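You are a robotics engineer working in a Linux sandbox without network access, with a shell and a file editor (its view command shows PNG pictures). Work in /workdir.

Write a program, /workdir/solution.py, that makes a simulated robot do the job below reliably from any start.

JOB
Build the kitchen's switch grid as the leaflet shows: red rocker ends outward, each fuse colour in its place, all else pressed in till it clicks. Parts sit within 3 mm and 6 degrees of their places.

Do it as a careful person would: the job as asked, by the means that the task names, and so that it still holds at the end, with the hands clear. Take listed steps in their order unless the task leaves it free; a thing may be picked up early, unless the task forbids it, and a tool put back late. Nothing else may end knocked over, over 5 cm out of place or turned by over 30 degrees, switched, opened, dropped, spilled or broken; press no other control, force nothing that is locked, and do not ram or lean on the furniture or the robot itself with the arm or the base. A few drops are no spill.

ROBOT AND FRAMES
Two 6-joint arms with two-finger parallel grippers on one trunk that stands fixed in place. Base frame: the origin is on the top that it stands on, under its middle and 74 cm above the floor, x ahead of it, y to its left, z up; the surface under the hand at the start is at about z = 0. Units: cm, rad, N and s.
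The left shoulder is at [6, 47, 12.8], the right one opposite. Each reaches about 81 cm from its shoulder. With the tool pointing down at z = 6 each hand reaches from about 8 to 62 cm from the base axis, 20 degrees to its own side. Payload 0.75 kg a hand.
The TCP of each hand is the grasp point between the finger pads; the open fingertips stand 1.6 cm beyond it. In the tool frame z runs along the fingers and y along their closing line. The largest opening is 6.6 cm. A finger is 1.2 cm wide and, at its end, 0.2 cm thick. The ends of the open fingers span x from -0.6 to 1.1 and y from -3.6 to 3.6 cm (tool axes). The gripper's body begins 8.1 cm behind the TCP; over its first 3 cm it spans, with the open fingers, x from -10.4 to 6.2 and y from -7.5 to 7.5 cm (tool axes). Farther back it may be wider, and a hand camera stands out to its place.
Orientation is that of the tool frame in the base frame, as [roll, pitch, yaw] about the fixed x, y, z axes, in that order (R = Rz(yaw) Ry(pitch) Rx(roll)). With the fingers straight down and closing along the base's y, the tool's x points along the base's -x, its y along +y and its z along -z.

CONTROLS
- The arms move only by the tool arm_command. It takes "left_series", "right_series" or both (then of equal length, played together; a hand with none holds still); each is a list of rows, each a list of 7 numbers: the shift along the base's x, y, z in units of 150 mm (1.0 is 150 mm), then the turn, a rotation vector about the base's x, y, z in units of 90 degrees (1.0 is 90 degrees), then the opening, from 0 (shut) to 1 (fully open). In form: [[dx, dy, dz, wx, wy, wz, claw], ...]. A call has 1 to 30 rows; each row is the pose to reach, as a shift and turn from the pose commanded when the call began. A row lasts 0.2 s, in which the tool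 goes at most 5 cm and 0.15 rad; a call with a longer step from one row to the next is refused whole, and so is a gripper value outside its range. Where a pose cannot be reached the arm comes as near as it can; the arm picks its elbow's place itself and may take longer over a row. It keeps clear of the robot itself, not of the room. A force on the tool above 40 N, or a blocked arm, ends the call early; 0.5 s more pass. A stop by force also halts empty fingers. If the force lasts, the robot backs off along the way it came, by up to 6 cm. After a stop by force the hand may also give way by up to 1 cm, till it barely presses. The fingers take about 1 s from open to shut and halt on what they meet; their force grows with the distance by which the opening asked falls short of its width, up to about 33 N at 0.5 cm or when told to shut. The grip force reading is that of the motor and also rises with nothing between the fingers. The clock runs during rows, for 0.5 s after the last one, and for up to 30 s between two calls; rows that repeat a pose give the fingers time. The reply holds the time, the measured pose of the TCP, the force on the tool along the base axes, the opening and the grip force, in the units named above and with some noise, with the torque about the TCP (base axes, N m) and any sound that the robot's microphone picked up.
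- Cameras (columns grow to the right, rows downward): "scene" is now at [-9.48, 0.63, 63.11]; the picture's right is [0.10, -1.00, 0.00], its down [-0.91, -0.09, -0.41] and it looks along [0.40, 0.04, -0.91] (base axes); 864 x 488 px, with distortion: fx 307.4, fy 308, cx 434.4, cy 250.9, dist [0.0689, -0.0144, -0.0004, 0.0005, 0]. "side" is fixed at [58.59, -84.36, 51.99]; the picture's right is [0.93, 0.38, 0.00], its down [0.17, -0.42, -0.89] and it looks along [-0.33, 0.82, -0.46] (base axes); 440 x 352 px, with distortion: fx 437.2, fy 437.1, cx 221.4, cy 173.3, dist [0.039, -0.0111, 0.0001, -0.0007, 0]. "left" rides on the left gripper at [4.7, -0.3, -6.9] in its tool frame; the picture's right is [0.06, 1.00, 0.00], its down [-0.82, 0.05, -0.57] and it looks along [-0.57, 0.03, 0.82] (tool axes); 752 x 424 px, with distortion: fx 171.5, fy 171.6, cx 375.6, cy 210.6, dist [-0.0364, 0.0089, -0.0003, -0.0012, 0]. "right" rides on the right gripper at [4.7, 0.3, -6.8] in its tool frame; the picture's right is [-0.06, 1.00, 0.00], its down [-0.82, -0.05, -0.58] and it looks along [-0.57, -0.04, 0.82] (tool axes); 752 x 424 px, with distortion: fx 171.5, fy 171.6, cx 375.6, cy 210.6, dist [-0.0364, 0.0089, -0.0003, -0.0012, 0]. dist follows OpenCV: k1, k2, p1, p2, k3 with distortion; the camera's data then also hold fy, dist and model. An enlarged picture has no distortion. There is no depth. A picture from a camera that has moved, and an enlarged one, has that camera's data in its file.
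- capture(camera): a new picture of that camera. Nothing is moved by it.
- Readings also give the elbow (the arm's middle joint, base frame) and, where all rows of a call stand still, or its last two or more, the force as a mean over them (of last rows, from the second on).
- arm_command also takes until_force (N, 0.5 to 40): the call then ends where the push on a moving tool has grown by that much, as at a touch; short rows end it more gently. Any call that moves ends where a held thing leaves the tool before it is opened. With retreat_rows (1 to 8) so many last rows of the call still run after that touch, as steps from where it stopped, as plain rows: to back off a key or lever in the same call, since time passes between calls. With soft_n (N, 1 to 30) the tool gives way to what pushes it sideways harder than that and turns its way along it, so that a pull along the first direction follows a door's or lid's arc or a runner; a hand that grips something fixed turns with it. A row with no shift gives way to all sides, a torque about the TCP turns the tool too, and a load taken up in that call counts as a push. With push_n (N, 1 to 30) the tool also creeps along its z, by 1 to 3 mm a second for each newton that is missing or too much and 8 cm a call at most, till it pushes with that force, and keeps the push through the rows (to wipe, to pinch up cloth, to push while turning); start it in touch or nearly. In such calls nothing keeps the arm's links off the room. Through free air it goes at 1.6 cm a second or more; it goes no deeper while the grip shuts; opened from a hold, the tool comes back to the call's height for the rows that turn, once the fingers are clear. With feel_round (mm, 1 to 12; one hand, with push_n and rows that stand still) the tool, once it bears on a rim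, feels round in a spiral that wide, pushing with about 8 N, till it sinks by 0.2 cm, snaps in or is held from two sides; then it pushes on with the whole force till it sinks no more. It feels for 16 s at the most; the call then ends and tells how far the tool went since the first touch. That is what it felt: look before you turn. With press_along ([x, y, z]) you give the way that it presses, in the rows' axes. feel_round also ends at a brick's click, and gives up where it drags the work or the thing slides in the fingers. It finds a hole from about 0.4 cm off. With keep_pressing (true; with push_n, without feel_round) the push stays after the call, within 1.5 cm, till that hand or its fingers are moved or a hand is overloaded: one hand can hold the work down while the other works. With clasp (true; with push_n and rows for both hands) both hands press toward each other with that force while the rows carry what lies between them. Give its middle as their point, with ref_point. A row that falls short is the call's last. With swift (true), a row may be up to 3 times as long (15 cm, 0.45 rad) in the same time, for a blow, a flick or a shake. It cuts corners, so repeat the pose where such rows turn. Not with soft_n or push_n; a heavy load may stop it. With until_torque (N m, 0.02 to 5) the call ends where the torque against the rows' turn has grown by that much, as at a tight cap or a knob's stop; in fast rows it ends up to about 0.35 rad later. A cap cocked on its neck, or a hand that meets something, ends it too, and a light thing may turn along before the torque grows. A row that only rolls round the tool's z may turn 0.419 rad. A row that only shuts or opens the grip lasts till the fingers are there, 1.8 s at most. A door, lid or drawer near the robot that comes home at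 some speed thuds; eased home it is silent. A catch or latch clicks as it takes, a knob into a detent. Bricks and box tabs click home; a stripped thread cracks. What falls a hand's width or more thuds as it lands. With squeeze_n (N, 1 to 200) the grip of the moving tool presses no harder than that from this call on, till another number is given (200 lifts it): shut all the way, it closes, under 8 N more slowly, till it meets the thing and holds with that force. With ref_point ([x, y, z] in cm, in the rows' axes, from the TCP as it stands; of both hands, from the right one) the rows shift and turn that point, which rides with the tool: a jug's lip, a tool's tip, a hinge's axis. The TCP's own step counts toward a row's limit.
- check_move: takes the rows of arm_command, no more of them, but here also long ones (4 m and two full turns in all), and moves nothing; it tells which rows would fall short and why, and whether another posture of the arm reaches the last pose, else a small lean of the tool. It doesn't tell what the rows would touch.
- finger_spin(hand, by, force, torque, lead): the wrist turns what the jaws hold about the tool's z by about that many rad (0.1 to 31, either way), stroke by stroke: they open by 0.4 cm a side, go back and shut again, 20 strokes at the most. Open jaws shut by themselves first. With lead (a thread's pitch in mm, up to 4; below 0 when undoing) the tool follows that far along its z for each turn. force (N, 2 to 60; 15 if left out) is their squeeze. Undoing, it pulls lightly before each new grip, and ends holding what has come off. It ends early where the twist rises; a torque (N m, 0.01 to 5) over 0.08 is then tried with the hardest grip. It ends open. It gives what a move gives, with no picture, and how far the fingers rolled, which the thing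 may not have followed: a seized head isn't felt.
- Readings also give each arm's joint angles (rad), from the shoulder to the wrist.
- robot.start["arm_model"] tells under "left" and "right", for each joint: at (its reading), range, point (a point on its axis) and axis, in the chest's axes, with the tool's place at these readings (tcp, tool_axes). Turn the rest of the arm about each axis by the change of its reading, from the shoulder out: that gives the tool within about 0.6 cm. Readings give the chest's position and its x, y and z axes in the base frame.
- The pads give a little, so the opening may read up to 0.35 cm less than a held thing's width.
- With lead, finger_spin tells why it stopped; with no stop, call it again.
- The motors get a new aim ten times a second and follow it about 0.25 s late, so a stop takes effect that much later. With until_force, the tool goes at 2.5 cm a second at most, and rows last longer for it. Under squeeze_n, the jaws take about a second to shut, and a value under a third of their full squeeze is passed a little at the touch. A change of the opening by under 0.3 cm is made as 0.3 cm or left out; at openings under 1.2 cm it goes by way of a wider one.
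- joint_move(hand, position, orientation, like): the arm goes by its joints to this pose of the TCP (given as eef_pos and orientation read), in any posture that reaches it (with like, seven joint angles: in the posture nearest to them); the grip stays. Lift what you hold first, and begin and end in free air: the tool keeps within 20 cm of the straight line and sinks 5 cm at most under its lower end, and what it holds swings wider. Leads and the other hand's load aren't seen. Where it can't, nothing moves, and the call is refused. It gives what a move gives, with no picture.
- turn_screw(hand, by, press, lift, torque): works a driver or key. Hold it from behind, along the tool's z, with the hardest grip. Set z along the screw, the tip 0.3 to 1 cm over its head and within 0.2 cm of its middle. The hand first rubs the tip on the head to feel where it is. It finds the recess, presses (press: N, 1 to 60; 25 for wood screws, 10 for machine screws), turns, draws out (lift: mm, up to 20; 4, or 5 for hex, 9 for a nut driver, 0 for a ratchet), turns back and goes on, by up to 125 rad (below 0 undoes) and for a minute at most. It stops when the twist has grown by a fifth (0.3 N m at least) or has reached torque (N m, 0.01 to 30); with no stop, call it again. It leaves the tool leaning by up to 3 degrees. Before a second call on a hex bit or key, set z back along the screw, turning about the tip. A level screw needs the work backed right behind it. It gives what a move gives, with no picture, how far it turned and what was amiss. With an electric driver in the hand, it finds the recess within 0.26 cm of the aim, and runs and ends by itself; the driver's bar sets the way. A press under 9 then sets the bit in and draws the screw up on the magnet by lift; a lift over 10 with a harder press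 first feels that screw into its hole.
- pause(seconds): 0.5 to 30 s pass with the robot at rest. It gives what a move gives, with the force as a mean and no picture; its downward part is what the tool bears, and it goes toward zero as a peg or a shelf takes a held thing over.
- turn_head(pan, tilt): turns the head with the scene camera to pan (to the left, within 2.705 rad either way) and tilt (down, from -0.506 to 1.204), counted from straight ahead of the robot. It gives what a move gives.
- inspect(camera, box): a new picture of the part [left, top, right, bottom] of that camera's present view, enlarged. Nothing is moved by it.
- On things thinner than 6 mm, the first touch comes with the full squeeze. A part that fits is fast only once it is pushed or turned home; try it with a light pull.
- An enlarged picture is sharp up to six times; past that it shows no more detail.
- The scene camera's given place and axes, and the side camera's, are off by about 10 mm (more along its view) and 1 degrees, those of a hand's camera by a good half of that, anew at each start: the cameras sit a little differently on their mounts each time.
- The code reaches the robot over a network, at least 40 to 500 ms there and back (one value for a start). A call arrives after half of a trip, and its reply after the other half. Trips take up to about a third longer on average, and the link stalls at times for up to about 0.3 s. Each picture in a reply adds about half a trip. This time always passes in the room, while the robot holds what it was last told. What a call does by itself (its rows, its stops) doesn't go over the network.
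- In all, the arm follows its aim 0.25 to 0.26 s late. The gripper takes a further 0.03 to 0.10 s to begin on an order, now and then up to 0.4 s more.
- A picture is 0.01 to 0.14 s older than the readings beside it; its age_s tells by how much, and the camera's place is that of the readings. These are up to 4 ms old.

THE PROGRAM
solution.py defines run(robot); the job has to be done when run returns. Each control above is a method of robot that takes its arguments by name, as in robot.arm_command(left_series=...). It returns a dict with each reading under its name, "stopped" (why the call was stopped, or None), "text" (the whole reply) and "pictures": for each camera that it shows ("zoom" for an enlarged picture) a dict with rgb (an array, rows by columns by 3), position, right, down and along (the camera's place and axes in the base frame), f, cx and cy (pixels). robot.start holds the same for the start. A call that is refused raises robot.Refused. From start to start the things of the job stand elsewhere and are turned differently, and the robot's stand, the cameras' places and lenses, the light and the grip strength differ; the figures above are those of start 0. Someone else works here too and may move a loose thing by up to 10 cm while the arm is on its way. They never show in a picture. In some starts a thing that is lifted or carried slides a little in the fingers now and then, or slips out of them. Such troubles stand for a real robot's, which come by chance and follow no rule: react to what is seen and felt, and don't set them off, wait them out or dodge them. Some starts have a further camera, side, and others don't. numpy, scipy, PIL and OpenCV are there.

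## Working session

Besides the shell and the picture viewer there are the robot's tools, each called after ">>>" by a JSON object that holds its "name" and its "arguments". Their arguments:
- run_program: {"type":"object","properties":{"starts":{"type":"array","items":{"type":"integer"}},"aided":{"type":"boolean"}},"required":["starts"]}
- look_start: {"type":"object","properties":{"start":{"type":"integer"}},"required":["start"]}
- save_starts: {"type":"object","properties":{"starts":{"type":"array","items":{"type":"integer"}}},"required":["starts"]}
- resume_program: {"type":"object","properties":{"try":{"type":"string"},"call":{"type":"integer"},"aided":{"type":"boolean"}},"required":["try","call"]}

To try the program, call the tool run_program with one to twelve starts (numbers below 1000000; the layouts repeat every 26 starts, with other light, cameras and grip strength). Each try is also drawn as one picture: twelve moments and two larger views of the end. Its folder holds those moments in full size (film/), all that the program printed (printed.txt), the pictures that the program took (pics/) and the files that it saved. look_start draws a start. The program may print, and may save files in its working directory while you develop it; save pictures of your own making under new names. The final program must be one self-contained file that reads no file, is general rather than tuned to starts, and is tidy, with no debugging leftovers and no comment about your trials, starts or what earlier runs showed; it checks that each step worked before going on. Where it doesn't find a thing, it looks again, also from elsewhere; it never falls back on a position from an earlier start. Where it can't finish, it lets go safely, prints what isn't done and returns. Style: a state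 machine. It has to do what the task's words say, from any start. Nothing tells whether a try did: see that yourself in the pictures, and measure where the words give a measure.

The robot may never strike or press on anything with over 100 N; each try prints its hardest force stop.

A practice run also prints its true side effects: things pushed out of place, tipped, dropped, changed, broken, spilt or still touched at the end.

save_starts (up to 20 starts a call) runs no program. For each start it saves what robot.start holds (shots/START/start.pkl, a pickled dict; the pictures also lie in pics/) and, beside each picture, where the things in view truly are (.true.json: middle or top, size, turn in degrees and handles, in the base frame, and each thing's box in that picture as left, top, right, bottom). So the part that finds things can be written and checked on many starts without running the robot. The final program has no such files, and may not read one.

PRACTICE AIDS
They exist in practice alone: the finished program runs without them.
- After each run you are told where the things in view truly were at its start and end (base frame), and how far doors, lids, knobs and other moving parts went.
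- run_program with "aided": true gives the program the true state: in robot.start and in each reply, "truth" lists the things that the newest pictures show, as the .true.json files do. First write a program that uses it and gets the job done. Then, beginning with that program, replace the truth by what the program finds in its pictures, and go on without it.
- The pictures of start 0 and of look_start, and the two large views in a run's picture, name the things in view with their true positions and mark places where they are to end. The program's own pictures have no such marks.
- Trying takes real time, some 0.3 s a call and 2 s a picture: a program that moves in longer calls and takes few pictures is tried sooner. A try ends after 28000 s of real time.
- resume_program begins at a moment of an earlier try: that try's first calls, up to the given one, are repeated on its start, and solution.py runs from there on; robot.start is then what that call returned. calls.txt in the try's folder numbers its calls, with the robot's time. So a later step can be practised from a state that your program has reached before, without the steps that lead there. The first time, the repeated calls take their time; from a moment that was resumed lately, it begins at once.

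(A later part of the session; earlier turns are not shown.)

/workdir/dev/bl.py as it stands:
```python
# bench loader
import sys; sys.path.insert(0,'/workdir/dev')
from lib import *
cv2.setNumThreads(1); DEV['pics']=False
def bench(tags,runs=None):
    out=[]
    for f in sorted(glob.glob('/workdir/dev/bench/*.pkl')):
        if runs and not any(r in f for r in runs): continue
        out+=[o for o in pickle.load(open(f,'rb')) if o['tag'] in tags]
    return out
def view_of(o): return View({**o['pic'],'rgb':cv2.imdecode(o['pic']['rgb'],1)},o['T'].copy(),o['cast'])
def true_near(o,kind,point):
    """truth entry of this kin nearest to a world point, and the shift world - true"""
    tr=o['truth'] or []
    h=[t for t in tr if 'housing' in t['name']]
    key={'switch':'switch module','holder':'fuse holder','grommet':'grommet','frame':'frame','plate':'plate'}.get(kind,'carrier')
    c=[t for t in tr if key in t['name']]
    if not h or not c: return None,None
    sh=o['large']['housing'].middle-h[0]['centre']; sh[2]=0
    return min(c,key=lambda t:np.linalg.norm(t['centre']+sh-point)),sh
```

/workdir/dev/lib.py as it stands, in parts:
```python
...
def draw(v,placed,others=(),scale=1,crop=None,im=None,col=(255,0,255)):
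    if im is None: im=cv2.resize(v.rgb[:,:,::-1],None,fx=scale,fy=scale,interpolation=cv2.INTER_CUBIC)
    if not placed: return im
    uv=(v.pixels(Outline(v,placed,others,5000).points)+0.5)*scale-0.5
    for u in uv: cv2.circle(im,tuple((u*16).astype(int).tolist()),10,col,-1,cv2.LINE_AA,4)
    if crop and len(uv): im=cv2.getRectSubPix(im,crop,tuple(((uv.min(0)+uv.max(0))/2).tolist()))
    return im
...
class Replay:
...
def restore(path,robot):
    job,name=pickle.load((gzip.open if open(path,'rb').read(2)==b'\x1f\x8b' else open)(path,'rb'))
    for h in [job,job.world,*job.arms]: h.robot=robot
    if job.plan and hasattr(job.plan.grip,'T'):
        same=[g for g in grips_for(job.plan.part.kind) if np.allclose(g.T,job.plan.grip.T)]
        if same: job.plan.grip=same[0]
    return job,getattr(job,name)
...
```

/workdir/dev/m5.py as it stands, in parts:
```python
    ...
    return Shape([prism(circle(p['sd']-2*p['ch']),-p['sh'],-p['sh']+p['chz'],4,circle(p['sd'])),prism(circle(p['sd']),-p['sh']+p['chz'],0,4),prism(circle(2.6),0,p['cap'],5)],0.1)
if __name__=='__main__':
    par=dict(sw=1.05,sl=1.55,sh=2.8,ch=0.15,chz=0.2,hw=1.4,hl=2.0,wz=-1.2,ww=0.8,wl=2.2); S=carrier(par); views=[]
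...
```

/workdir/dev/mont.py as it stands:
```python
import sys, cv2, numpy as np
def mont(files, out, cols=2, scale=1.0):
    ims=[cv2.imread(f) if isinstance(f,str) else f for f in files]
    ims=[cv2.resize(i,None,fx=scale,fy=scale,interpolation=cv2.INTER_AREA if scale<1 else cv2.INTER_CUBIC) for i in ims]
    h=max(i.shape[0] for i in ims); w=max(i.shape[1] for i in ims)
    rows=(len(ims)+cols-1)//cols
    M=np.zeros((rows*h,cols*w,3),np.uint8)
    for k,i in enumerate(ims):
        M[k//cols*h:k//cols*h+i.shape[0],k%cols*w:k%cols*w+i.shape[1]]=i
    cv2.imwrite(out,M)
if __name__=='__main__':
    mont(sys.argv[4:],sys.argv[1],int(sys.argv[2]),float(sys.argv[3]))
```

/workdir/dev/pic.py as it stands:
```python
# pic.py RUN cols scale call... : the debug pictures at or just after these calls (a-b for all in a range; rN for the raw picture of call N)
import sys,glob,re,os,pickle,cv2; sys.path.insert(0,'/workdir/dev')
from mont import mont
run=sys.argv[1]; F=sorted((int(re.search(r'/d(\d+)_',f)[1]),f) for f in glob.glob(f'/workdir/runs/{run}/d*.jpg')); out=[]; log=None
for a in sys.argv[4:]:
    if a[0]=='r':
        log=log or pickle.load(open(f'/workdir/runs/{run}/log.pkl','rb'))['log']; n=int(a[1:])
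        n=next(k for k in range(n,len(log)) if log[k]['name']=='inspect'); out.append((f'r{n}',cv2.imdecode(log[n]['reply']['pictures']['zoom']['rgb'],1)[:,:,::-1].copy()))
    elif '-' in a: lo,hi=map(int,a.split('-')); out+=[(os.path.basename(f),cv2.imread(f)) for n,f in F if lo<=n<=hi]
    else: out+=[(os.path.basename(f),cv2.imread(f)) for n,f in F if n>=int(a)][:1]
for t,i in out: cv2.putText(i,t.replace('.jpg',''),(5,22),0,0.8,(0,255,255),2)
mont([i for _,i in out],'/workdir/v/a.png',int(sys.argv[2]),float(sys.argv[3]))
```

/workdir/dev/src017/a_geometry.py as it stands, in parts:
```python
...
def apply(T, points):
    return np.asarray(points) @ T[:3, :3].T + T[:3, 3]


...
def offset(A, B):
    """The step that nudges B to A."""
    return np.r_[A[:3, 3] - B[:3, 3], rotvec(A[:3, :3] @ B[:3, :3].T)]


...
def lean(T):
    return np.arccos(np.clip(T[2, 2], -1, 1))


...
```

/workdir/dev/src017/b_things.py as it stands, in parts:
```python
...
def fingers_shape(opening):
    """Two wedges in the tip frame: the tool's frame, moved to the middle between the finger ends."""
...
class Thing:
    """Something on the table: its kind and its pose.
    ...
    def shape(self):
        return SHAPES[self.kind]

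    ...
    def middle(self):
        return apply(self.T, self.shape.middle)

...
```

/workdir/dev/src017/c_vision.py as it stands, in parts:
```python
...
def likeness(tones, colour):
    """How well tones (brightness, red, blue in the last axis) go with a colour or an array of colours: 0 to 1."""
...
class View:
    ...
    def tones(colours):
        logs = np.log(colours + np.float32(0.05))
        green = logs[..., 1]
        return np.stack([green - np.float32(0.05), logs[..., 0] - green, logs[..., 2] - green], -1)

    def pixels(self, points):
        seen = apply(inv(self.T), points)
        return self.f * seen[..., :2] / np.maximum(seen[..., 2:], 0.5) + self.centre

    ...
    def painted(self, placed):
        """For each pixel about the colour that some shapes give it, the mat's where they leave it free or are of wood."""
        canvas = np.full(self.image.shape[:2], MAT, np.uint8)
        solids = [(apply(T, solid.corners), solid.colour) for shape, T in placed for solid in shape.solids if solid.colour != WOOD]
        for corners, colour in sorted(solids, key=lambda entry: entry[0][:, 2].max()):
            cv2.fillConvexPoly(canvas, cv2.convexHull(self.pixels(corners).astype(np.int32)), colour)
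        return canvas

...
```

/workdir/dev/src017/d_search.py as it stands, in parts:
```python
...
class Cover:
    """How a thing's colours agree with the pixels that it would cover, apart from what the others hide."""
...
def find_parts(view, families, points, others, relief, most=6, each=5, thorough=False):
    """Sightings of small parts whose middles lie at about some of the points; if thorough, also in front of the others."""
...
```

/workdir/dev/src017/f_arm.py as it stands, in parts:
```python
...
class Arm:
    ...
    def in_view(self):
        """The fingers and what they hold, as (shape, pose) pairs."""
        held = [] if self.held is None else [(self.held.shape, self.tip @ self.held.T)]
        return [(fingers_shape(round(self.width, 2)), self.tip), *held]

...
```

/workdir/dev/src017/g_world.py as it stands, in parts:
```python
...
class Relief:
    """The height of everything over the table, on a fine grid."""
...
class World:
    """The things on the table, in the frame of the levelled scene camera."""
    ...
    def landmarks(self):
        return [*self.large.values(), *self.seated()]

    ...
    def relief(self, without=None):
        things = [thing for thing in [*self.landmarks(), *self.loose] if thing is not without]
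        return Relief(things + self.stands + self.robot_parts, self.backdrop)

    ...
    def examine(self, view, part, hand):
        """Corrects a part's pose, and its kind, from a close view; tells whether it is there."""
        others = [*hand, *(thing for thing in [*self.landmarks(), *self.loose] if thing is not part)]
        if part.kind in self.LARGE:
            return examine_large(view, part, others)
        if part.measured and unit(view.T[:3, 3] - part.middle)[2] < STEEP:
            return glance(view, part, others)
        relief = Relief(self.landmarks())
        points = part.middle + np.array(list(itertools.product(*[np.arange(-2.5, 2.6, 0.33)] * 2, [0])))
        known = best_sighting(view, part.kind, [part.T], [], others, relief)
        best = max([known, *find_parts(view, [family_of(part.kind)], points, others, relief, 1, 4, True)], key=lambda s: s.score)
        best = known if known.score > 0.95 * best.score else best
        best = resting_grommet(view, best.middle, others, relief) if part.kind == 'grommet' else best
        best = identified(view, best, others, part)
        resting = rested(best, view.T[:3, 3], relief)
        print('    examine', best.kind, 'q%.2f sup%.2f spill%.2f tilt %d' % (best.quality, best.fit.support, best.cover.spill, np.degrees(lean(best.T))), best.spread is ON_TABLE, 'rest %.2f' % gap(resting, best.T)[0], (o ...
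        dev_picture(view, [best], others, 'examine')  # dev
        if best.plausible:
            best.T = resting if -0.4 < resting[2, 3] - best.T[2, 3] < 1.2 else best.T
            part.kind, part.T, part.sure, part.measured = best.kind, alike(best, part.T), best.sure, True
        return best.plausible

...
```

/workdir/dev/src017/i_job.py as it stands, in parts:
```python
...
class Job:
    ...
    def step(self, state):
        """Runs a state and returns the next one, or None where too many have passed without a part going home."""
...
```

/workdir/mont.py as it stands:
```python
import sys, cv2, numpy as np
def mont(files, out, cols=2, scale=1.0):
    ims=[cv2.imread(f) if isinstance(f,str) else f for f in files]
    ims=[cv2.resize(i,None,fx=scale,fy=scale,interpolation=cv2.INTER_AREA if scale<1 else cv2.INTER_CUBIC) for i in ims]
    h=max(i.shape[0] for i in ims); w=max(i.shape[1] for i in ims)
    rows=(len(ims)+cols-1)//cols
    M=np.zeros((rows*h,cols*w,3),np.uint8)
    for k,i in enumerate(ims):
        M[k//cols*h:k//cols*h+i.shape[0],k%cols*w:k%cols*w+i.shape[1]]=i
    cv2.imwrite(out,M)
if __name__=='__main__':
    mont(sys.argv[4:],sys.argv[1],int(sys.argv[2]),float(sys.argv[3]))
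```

View /workdir/v/a.png

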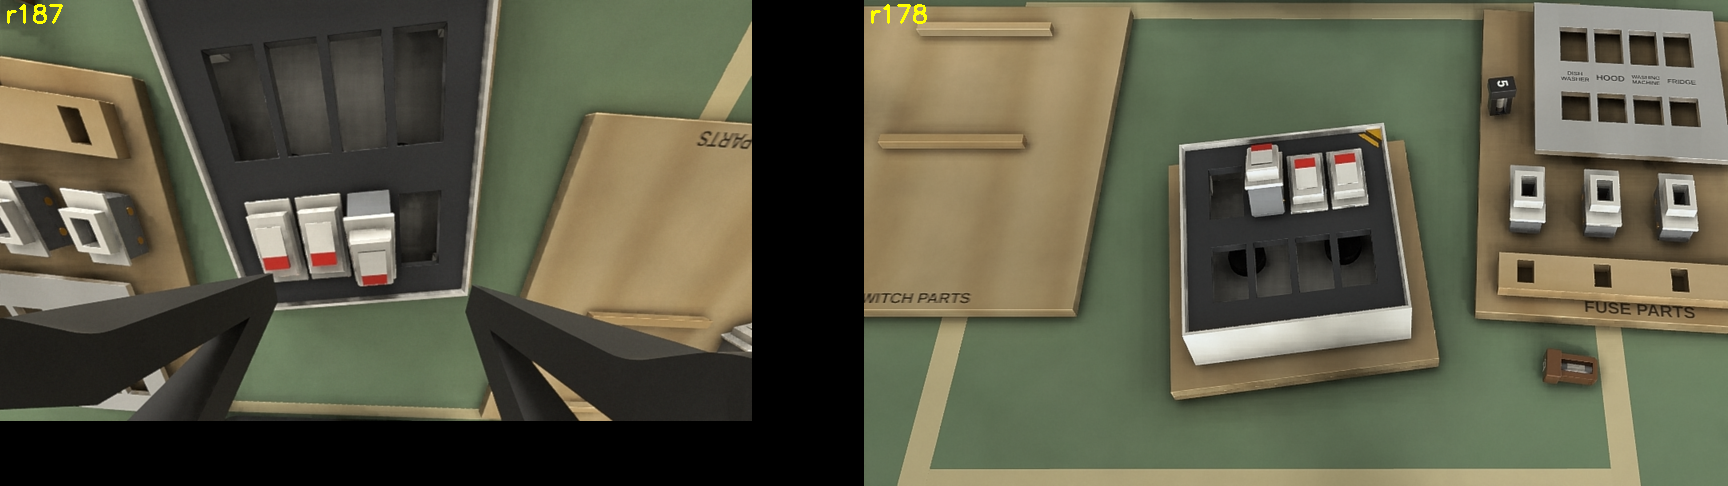

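```bash
cd /workdir
cat /tmp/d1.log /tmp/d2.log; cat > dev/v1.py <<'EOF'
from bl import *
import io,contextlib
def replay(run,ck,upto):
    rp=Replay(run); rp.i=ck; job,state=restore(f'/workdir/runs/{run}/ck{ck:03d}.pkl',rp); V=[]
    ol=Arm.look
    def look(arm,*a,**k):
        v=ol(arm,*a,**k); v.hand=arm.in_view(); v.call=rp.i-1; V.append(v); return v
    Arm.look=look; os_=World.scene_view
    def sv(w,*a,**k):
        v=os_(w,*a,**k); v.hand=[]; v.call=rp.i-1; V.append(v); return v
    World.scene_view=sv
    with contextlib.redirect_stdout(io.StringIO()):
        while rp.i<upto: state=job.step(state)
    Arm.look=ol; World.scene_view=os_
    return job,{v.call:v for v in V},rp
if __name__=='__main__':
    job,V,rp=replay('017_start62',175,193); w=job.world
    pickle.dump(([(t.kind,t.T) for t in w.landmarks()],{k:(v.rgb,v.T,v.f,v.centre,v.image,v.hand) for k,v in V.items()}),open('/tmp/c62.pkl','wb'))
    v=V[187]; tones=v.tones(v.image); others=[*w.landmarks(),*v.hand]
    ex=v.painted(others); explained=(ex!=MAT)*likeness(tones,ex)
    g=lambda a:cv2.cvtColor((a.clip(0,1)*255).astype(np.uint8),cv2.COLOR_GRAY2BGR)
    mont([g(explained),g(likeness(tones,WHITE)),g(likeness(tones,GREY)),g((tones[...,0]+2)/3)],'/workdir/v/a.png',2,0.9)
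    eye=v.T[:3,3]; relief=Relief(w.landmarks())
    pts=np.stack(np.meshgrid(np.arange(15,41,.33),np.arange(-4,22,.33),[0.]),-1).reshape(-1,3); pts[:,2]=relief.at(pts)+1.3
    for s in find_parts(v,['module'],pts,others,relief,thorough=True): print(s.kind,s.middle.round(1),int(np.degrees(lean(s.T))),'q%.2f sup%.2f spill%.2f'%(s.quality,s.fit.support,s.cover.spill))
    for p in ((400,30),(350,110),(370,205),(420,230),(275,235)): print(p,tones[p[1],p[0]])
EOF
cd dev; SRC=/workdir/dev/src017 OMP_NUM_THREADS=1 python v1.py
```

```text
017_start52 log ends
017_start52 970 970 Counter({'hold': 62, 'sight': 49, 'examine': 33, 'seat': 3})
017_start55 470 471 Counter({'hold': 56, 'sight': 55, 'examine': 25, 'seat': 5})
017_start56 458 459 Counter({'hold': 56, 'sight': 50, 'examine': 30, 'seat': 5})
017_start61 444 445 Counter({'hold': 51, 'sight': 46, 'examine': 28, 'seat': 5})
holder [21.7  2.2  7.6] 85 q0.34 sup0.11 spill0.02
holder [25.2  0.3  2.9] 151 q0.00 sup0.00 spill0.04
switch [21.9 12.5  3.2] 140 q0.73 sup0.07 spill0.00
holder [31.8 14.5  2.9] 162 q0.01 sup0.00 spill0.06
holder [21.  -1.5  1.2] 130 q0.00 sup0.00 spill0.03
holder [27.6  0.7  2.9] 114 q0.00 sup0.00 spill0.04
(400, 30) [-1.056  0.005 -0.002]
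(350, 110) [-0.486 -0.008 -0.011]
(370, 205) [ 0.155 -0.036  0.07 ]
(420, 230) [-0.965  0.008 -0.027]
(275, 235) [ 0.476 -0.005  0.004]
```

View /workdir/v/a.png

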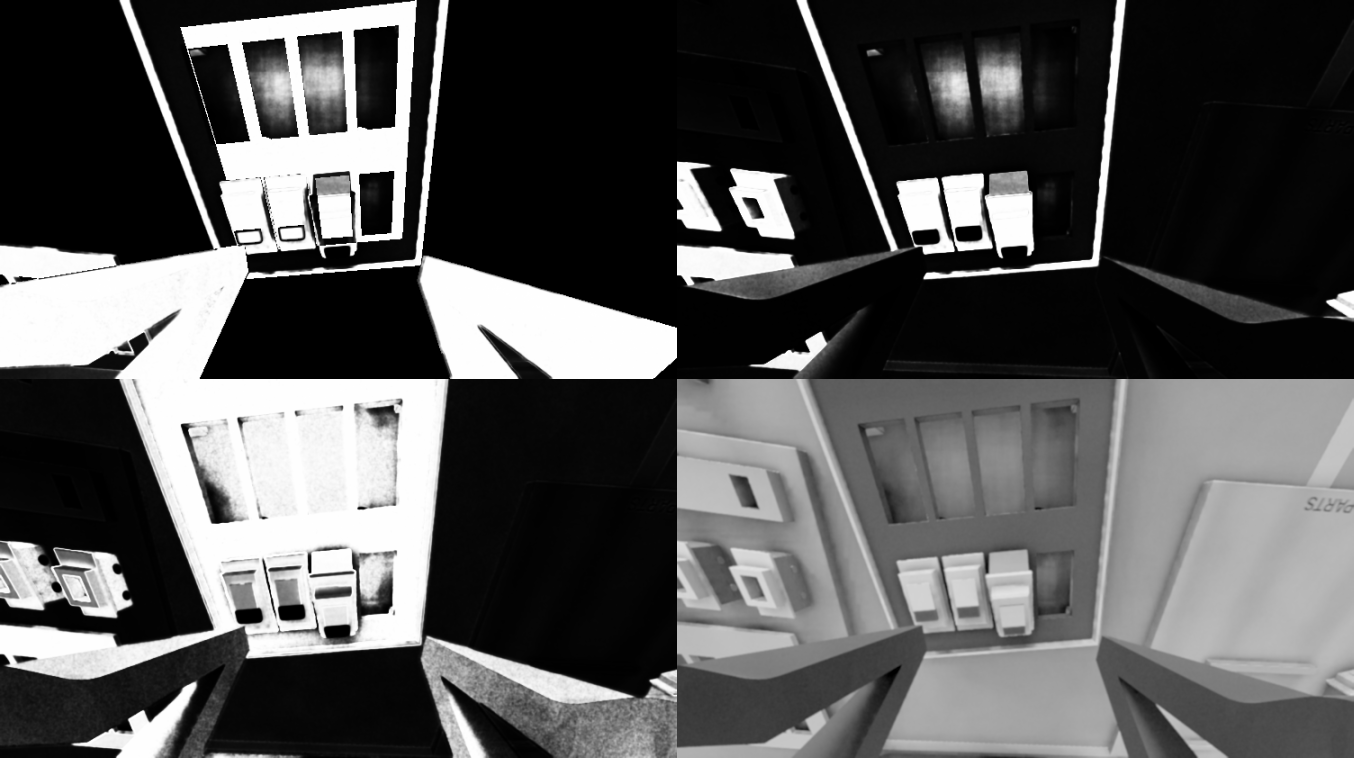

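```bash
cd /workdir && python dev/tr.py 017_start52 140 160 | cut -c1-200; sed -n '/^\[143 /,/^\[172 /p' runs/017_start52/printed.txt | grep -v "orient\|housing" | cut -c1-150 | head -24; python dev/tr.py 017_start53 176 190 | cut -c1-200;  sed -n '/^\[179 /,/^\[200 /p' runs/017_start53/printed.txt | grep -v "orient\|housing" | cut -c1-150 | head -14; python dev/tr.py 017_start62 122 134 | cut -c1-200;  sed -n '/^\[125 /,/^\[150 /p' runs/017_start62/printed.txt | grep -v "orient\|housing" | cut -c1-150 | head -14
```

```text
140 grasp l n2 [28.03, 18.69, 7.74] slant 0 F[1, -3, 0] w4.38 g0  
141  l n1 [28.03, 18.73, 5.89] slant 0 F[0, -1, 3] w4.38 g0  
142  l n2 [27.99, 18.76, 5.72] slant 0 F[-1, 1, 3] w3.27 g33    | module [28.1, 18.9, 3.2] y102 t0
143 line_up l n5 [20.55, 1.3, 12.53] slant 0 F[0, 0, 1] w3.27 g33    | module [20.6, 1.3, 9.8] y114 t0
144  inspect  | module [20.6, 1.4, 9.7] y114 t0
145 replan/line_up l n4 [21.37, 0.94, 13.39] slant 16 F[1, -2, 2] w3.27 g33    | module [21.1, 1.6, 10.8] y114 t16
146  inspect
147  l n1 [21.25, 0.97, 11.05] slant 16 F[2, -1, 3] w3.27 g33    | module [21.0, 1.6, 8.4] y114 t17
148  inspect
149 insert l n1 [21.25, 0.97, 10.88] slant 16 F[2, -2, 14] w3.27 g33    | module [21.0, 1.6, 8.2] y114 t17
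150  l n1 [21.3, 0.87, 11.03] slant 17 F[-3, 8, -2] w3.27 g33    | module [21.1, 1.5, 8.4] y114 t17
151  l n1 [21.36, 0.75, 10.83] slant 16 F[4, -7, 10] w3.27 g33    | module [21.1, 1.4, 8.2] y114 t17
152  l n1 [21.37, 0.72, 10.81] slant 16 F[3, -6, 16] w3.30 g33  
153  l n1 [21.29, 0.9, 11.09] slant 16 F[-1, 2, -1] w3.27 g33    | module [21.1, 1.6, 8.5] y114 t18
154  l n2 [21.31, 0.84, 10.8] slant 16 F[4, -8, 13] w3.27 g34    | module [21.1, 1.5, 8.2] y114 t17
155  l n1 [21.3, 0.84, 10.79] slant 15 F[-1, 4, 15] w3.27 g32  
156  l n1 [21.27, 1.01, 10.91] slant 16 F[-3, 8, -3] w3.27 g34    | module [21.0, 1.7, 8.3] y114 t19
157  l n2 [21.28, 0.86, 10.8] slant 16 F[1, -4, 13] w3.27 g33    | module [21.1, 1.6, 8.2] y114 t18
158  l n1 [21.29, 0.84, 10.79] slant 16 F[2, -4, 16] w3.27 g33    | module [21.1, 1.6, 8.2] y114 t19
159  l n1 [21.26, 1.14, 10.96] slant 17 F[-4, 6, -3] w3.27 g33    | module [21.0, 1.9, 8.4] y114 t20
160  l n2 [21.26, 1.01, 10.84] slant 16 F[2, -6, 13] w3.27 g33    | module [21.1, 1.7, 8.3] y114 t19
[143 197s cpu44] line_up
    hold sup 0.55 (0.39) n 160 [ -0.8   0.1  -0.    0.  -16.8  -0.7]
[145 198s cpu44] replan
  PLAN left switch [28.6 20.1  3.2] tilt 0 w3.4 slant -16 -> -16 seat [21.7  2.5  6.4] cost 0.3
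[145 198s cpu44] line_up
    hold sup 0.46 (0.46) n 160 [ 0.1  0.1 -0.  -0.1  0.3 -0. ]
    over [ 0.3  1.1  4.5 -0.4  0.1  0.3]
    hold sup 0.46 (0.46) n 160 [ 0. -0. -0.  0. -0. -0.]
    over [-0.9  1.8 -2.5  0.2  0.3  0.3]
[149 202s cpu45] insert
    peck 0.5 [-0.5  1.7 -0.7] [ 1.6 -2.1 14.4]
    peck 0.5 [ 0.7 -0.7 -1.3] [ 3.6 -7.1  9.9]
    peck 0.95 [ 0.9 -1.2 -1.5] [ 2.9 -5.9 16.5]
    peck 0.5 [ 0.4  0.1 -1.6] [ 3.5 -7.8 12.6]
    peck 0.95 [ 0.3 -0.2 -1.7] [-0.8  3.5 14.8]
    peck 0.5 [-0.2  0.5 -1.5] [ 0.8 -4.5 13.1]
    peck 0.95 [-0.   0.1 -1.6] [ 1.6 -3.8 16.5]
    peck 0.5 [-0.3  1.9 -1.1] [ 1.9 -6.5 13.4]
    peck 0.5 [ 0.4 -0.4 -1.8] [ 1.6 -1.8 10.7]
    peck 0.95 [ 0.5 -0.9 -2. ] [ 1.5 -6.2 15.3]
    peck 0.5 [ 0.9 -1.  -2. ] [ 1.  -4.3  9.8]
[167 218s cpu45] line_up
    hold sup 0.45 (0.45) n 160 [-0.   0.   0.2 -0.   0.4  0.1]
    over [ 0.4  0.4  1.2  0.5  0.4 -0. ]
176 grasp l n2 [17.0, 26.68, 6.24] slant 0 F[-1, 0, 2] w4.39 g0  
177  l n1 [17.01, 26.63, 4.48] slant 0 F[0, 0, 1] w4.39 g0  
178  l n2 [16.98, 26.61, 4.39] slant 0 F[0, 0, 9] w3.29 g33  
179 line_up l n13 [29.69, 11.19, 12.43] slant 1 F[0, 0, 2] w3.29 g33    | module [29.4, 11.2, 9.6] y-1 t3
180  inspect
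181  l n1 [29.51, 11.43, 11.25] slant 1 F[0, -2, 10] w3.29 g33    | module [29.2, 11.4, 8.4] y-1 t3
182  inspect
183 insert l n2 [29.5, 11.23, 11.05] slant 1 F[0, 2, 15] w3.29 g33    | module [29.2, 11.3, 8.3] y-1 t5
184  l n1 [29.54, 11.14, 10.89] slant 1 F[-1, 1, 17] w3.29 g33    | module [29.2, 11.2, 8.2] y0 t6
185  l n1 [29.5, 11.45, 10.97] slant 1 F[-2, 2, -2] w3.29 g33    | module [29.2, 11.6, 8.3] y0 t6
186  l n2 [29.52, 11.42, 10.89] slant 1 F[-1, 1, 14] w3.29 g33    | module [29.2, 11.5, 8.2] y0 t6
187  l n1 [29.53, 11.37, 11.16] slant 1 F[-3, 4, -1] w3.29 g33    | module [29.2, 11.5, 8.5] y0 t7
188  l n2 [29.57, 11.29, 10.85] slant 1 F[1, 0, 15] w3.29 g33    | module [29.3, 11.4, 8.2] y0 t6
189  l n1 [29.55, 11.28, 10.82] slant 1 F[0, 1, 18] w3.29 g33  
190  l n1 [29.52, 11.26, 11.18] slant 1 F[-1, 3, -1] w3.29 g33    | module [29.2, 11.4, 8.5] y0 t7
[179 240s cpu60] line_up
    hold sup 0.35 (0.35) n 235 [-0.2 -0.1  3.6 -0.5  0.1  0.2]
    over [ 1.4 -0.5 -6.4  0.2 -0.2 -0.1]
    hold sup 0.27 (0.27) n 234 [ 0.1 -0.1 -1.4 -0.1 -0.2 -0.2]
    over [-0.7  1.9 -0.1  0.3 -0.1  0.2]
[183 244s cpu61] insert
    peck 0.5 [-0.4 -0.6  1.2] [-0.3  1.7 14.9]
    peck 0.95 [ 0.3 -1.8 -0.4] [-1.4  0.8 17.1]
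    peck 0.5 [-0.2  1.5 -0.4] [-0.8  0.9 14.5]
    peck 0.5 [ 0.3  0.3 -0.8] [ 1.2  0.3 14.8]
    peck 0.95 [ 0.3 -0.1 -1.1] [-0.4  1.2 17.6]
    peck 0.5 [ 0.3 -0.9 -1.3] [ 0.7 -0.2 14.2]
    peck 0.95 [ 0.4 -1.2 -1.7] [-1.9  1.3 17.8]
    peck 0.5 [-0.6  1.3 -1.4] [ 0.4 -1.4 12.3]
122 grasp l n2 [25.31, 27.76, 7.62] slant 1 F[-1, 0, 2] w4.38 g0  
123  l n1 [25.33, 27.92, 5.82] slant 1 F[0, 0, 2] w4.38 g0  
124  l n2 [25.3, 27.94, 5.72] slant 1 F[-1, 0, 4] w3.28 g33  
125 line_up l n10 [28.29, 6.03, 12.67] slant 2 F[1, -1, 1] w3.28 g33    | module [28.2, 6.5, 10.2] y-82 t0
126  inspect
127  l n1 [28.36, 6.25, 11.05] slant 2 F[0, -1, 2] w3.28 g33    | module [28.3, 6.7, 8.6] y-82 t1
128  inspect  | module [28.3, 6.7, 8.5] y-82 t1
129 insert l n1 [28.38, 6.12, 10.73] slant 2 F[1, -2, 13] w3.30 g33    | module [28.3, 6.7, 8.3] y-82 t4
130  l n1 [28.4, 5.91, 10.62] slant 2 F[1, -3, 15] w3.30 g33    | module [28.3, 6.5, 8.2] y-82 t8
131  l n1 [28.23, 6.32, 10.78] slant 2 F[0, 1, -3] w3.28 g33    | module [28.1, 7.0, 8.4] y-82 t10  | module [28.6, 3.8, 6.0] y-82 t0
132  l n2 [28.3, 6.24, 10.65] slant 2 F[1, -2, 8] w3.28 g33    | module [28.2, 6.9, 8.3] y-82 t9
133  l n1 [28.3, 6.23, 11.15] slant 2 F[-2, 3, -1] w3.28 g33    | module [28.2, 6.9, 8.8] y-82 t10
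134  l n2 [28.32, 6.16, 10.59] slant 2 F[1, -1, 12] w3.28 g33    | module [28.2, 6.8, 8.2] y-82 t10
[125 184s cpu34] line_up
    hold sup 0.42 (0.42) n 239 [-0.1 -0.1  1.5  0.3 -0.4  0.1]
    over [-1.2 -0.9 -3.  -0.5 -0.   0.2]
    hold sup 0.52 (0.52) n 239 [ 0.1  0.  -0.1  0.   0.1 -0.1]
    over [-0.2  2.2 -3.4  0.6  0.1  0.3]
[129 189s cpu34] insert
    peck 0.5 [ 0.9  0.7 -2.2] [ 0.9 -2.3 13.2]
    peck 0.95 [ 1.3 -1.9 -3.3] [ 1.1 -3.2 15. ]
    peck 0.5 [ 0.   1.8 -3. ] [ 0.8 -2.   8.3]
    peck 0.5 [ 0.2  1.  -3.6] [ 0.9 -1.3 12.4]
    peck 0.95 [ 0.2 -0.2 -3.8] [ 1.1 -1.1 15.3]
    peck 0.5 [ 0.   0.6 -3.9] [ 0.1 -2.5 12.7]
    peck 0.95 [ 0.4 -0.4 -4.2] [-0.1 -1.7 14.4]
    peck 0.5 [ 0.   2.1 -3.5] [ 1.6 -3.3  7.8]
```

```bash
cd /workdir && cat /tmp/d1.log /tmp/d2.log | grep Counter; cat > dev/h5.py <<'EOF'
from bl import *
want=[('52',144),('53',180),('62',126),('62',128)]
ims=[]
for o in bench(['hold'],['017_start52','017_start53','017_start62']):
    if (o['run'][-2:],o['call']) not in want: continue
    v=view_of(o); tip=o['tip']; held=o['held']; c=tuple((3*v.pixels(apply(tip@held.T,held.shape.middle))).tolist())
    v.rgb=(255*(v.rgb/255.)**0.6).astype(np.uint8)
    ims+= [cv2.getRectSubPix(draw(v,p,[(fingers_shape(round(o['width'],2)),tip)],3),(560,480),c) for p in ([],[(held.shape,tip@held.T)])]
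mont(ims,'/workdir/v/a.png',4,0.8)
EOF
cd dev; OMP_NUM_THREADS=1 python h5.py
```

```text
017_start52 970 970 Counter({'hold': 62, 'sight': 49, 'examine': 33, 'seat': 3})
017_start55 470 471 Counter({'hold': 56, 'sight': 55, 'examine': 25, 'seat': 5})
017_start56 458 459 Counter({'hold': 56, 'sight': 50, 'examine': 30, 'seat': 5})
017_start61 444 445 Counter({'hold': 51, 'sight': 46, 'examine': 28, 'seat': 5})
017_start65 472 473 Counter({'hold': 52, 'sight': 48, 'examine': 35, 'seat': 6})
```

View /workdir/v/a.png

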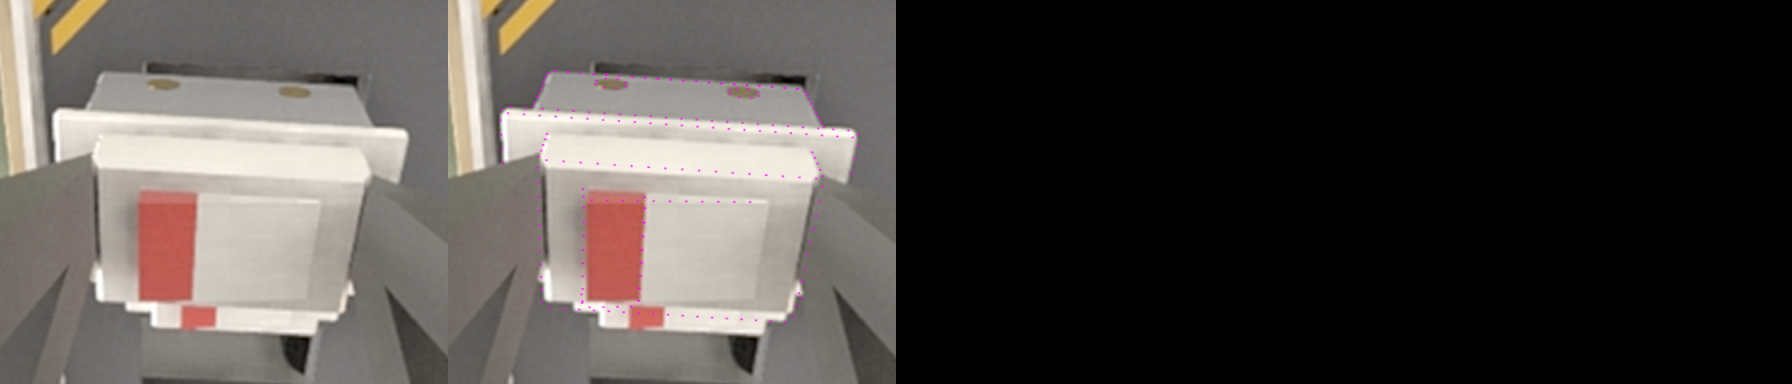

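```bash
cd /workdir && ps aux | grep dump.py | head -3; cat /tmp/d1.log; cat > dev/h6.py <<'EOF'
# hold fit strategies against truth (tilt and height of the middle)
from bl import *
KEY={'switch':'switch module','holder':'fuse holder','grommet':'grommet','frame':'frame'}
rows=[]
for o in bench(['hold'],sys.argv[1:]):
    held=o['held']
    if o['width']<0.6 or held.kind=='plate' or o['held0'] is None: continue
    tip=o['tip']; t,sh=true_near(o,held.kind,apply(tip@held.T,held.shape.middle))
    if t is None or np.linalg.norm(t['centre']+sh-apply(tip@held.T,held.shape.middle))>1.5: continue
    v=view_of(o); others=[(fingers_shape(round(o['width'],2)),tip),*o['large'].values(),*o['seated'],*o['loose']]
    axes=np.kron(np.eye(2),tip[:3,:3]); give=axes@np.diag(IN_FINGERS**-2)@axes.T
    g=o['held0'] if gap(o['held0'],held.T)[1]<1 else held.T
    fits=[Fit(v,[(held.shape,tip@s@g)],tip@s@g,others,(9,6,3,2),give,500) for s in [np.eye(4),*SLIDES]]
    covers=[Cover(v,Thing(held.kind,f.T),others) for f in fits]
    rows.append(dict(run=o['run'][-2:],call=o['call'],kind=held.kind,tilt=t['tilt'],c=t['centre']+sh,sup=np.array([f.support for f in fits]),n=np.array([f.count for f in fits]),gain=np.array([c.gain for c in covers]),area=np.array([c.area for c in covers]),
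       lean=np.degrees([lean(f.T) for f in fits]),mid=np.array([apply(f.T,held.shape.middle) for f in fits]),prior=(np.degrees(lean(tip@g)),apply(tip@g,held.shape.middle)),rel=np.array([offset(inv(tip)@f.T,g) for f in fits]),spacing=held.shape.spacing,seat=o['seat'] is not None))
pickle.dump(rows,open('/tmp/h6_%s.pkl'%sys.argv[1],'wb')); print(len(rows))
EOF
cd dev; sleep 200; cat /tmp/d1.log
```

```text
agent     8897  0.0  0.0   4320  2600 ?        S    18:31   0:00 grep dump.py
017_start52 log ends
017_start52 970 970 Counter({'hold': 62, 'sight': 49, 'examine': 33, 'seat': 3})
017_start52 log ends
017_start52 970 970 Counter({'hold': 62, 'sight': 49, 'examine': 33, 'seat': 3})
017_start53 709 710 Counter({'hold': 57, 'sight': 49, 'examine': 43, 'seat': 3})
017_start59 572 574 Counter({'examine': 126, 'hold': 39, 'sight': 25})
```

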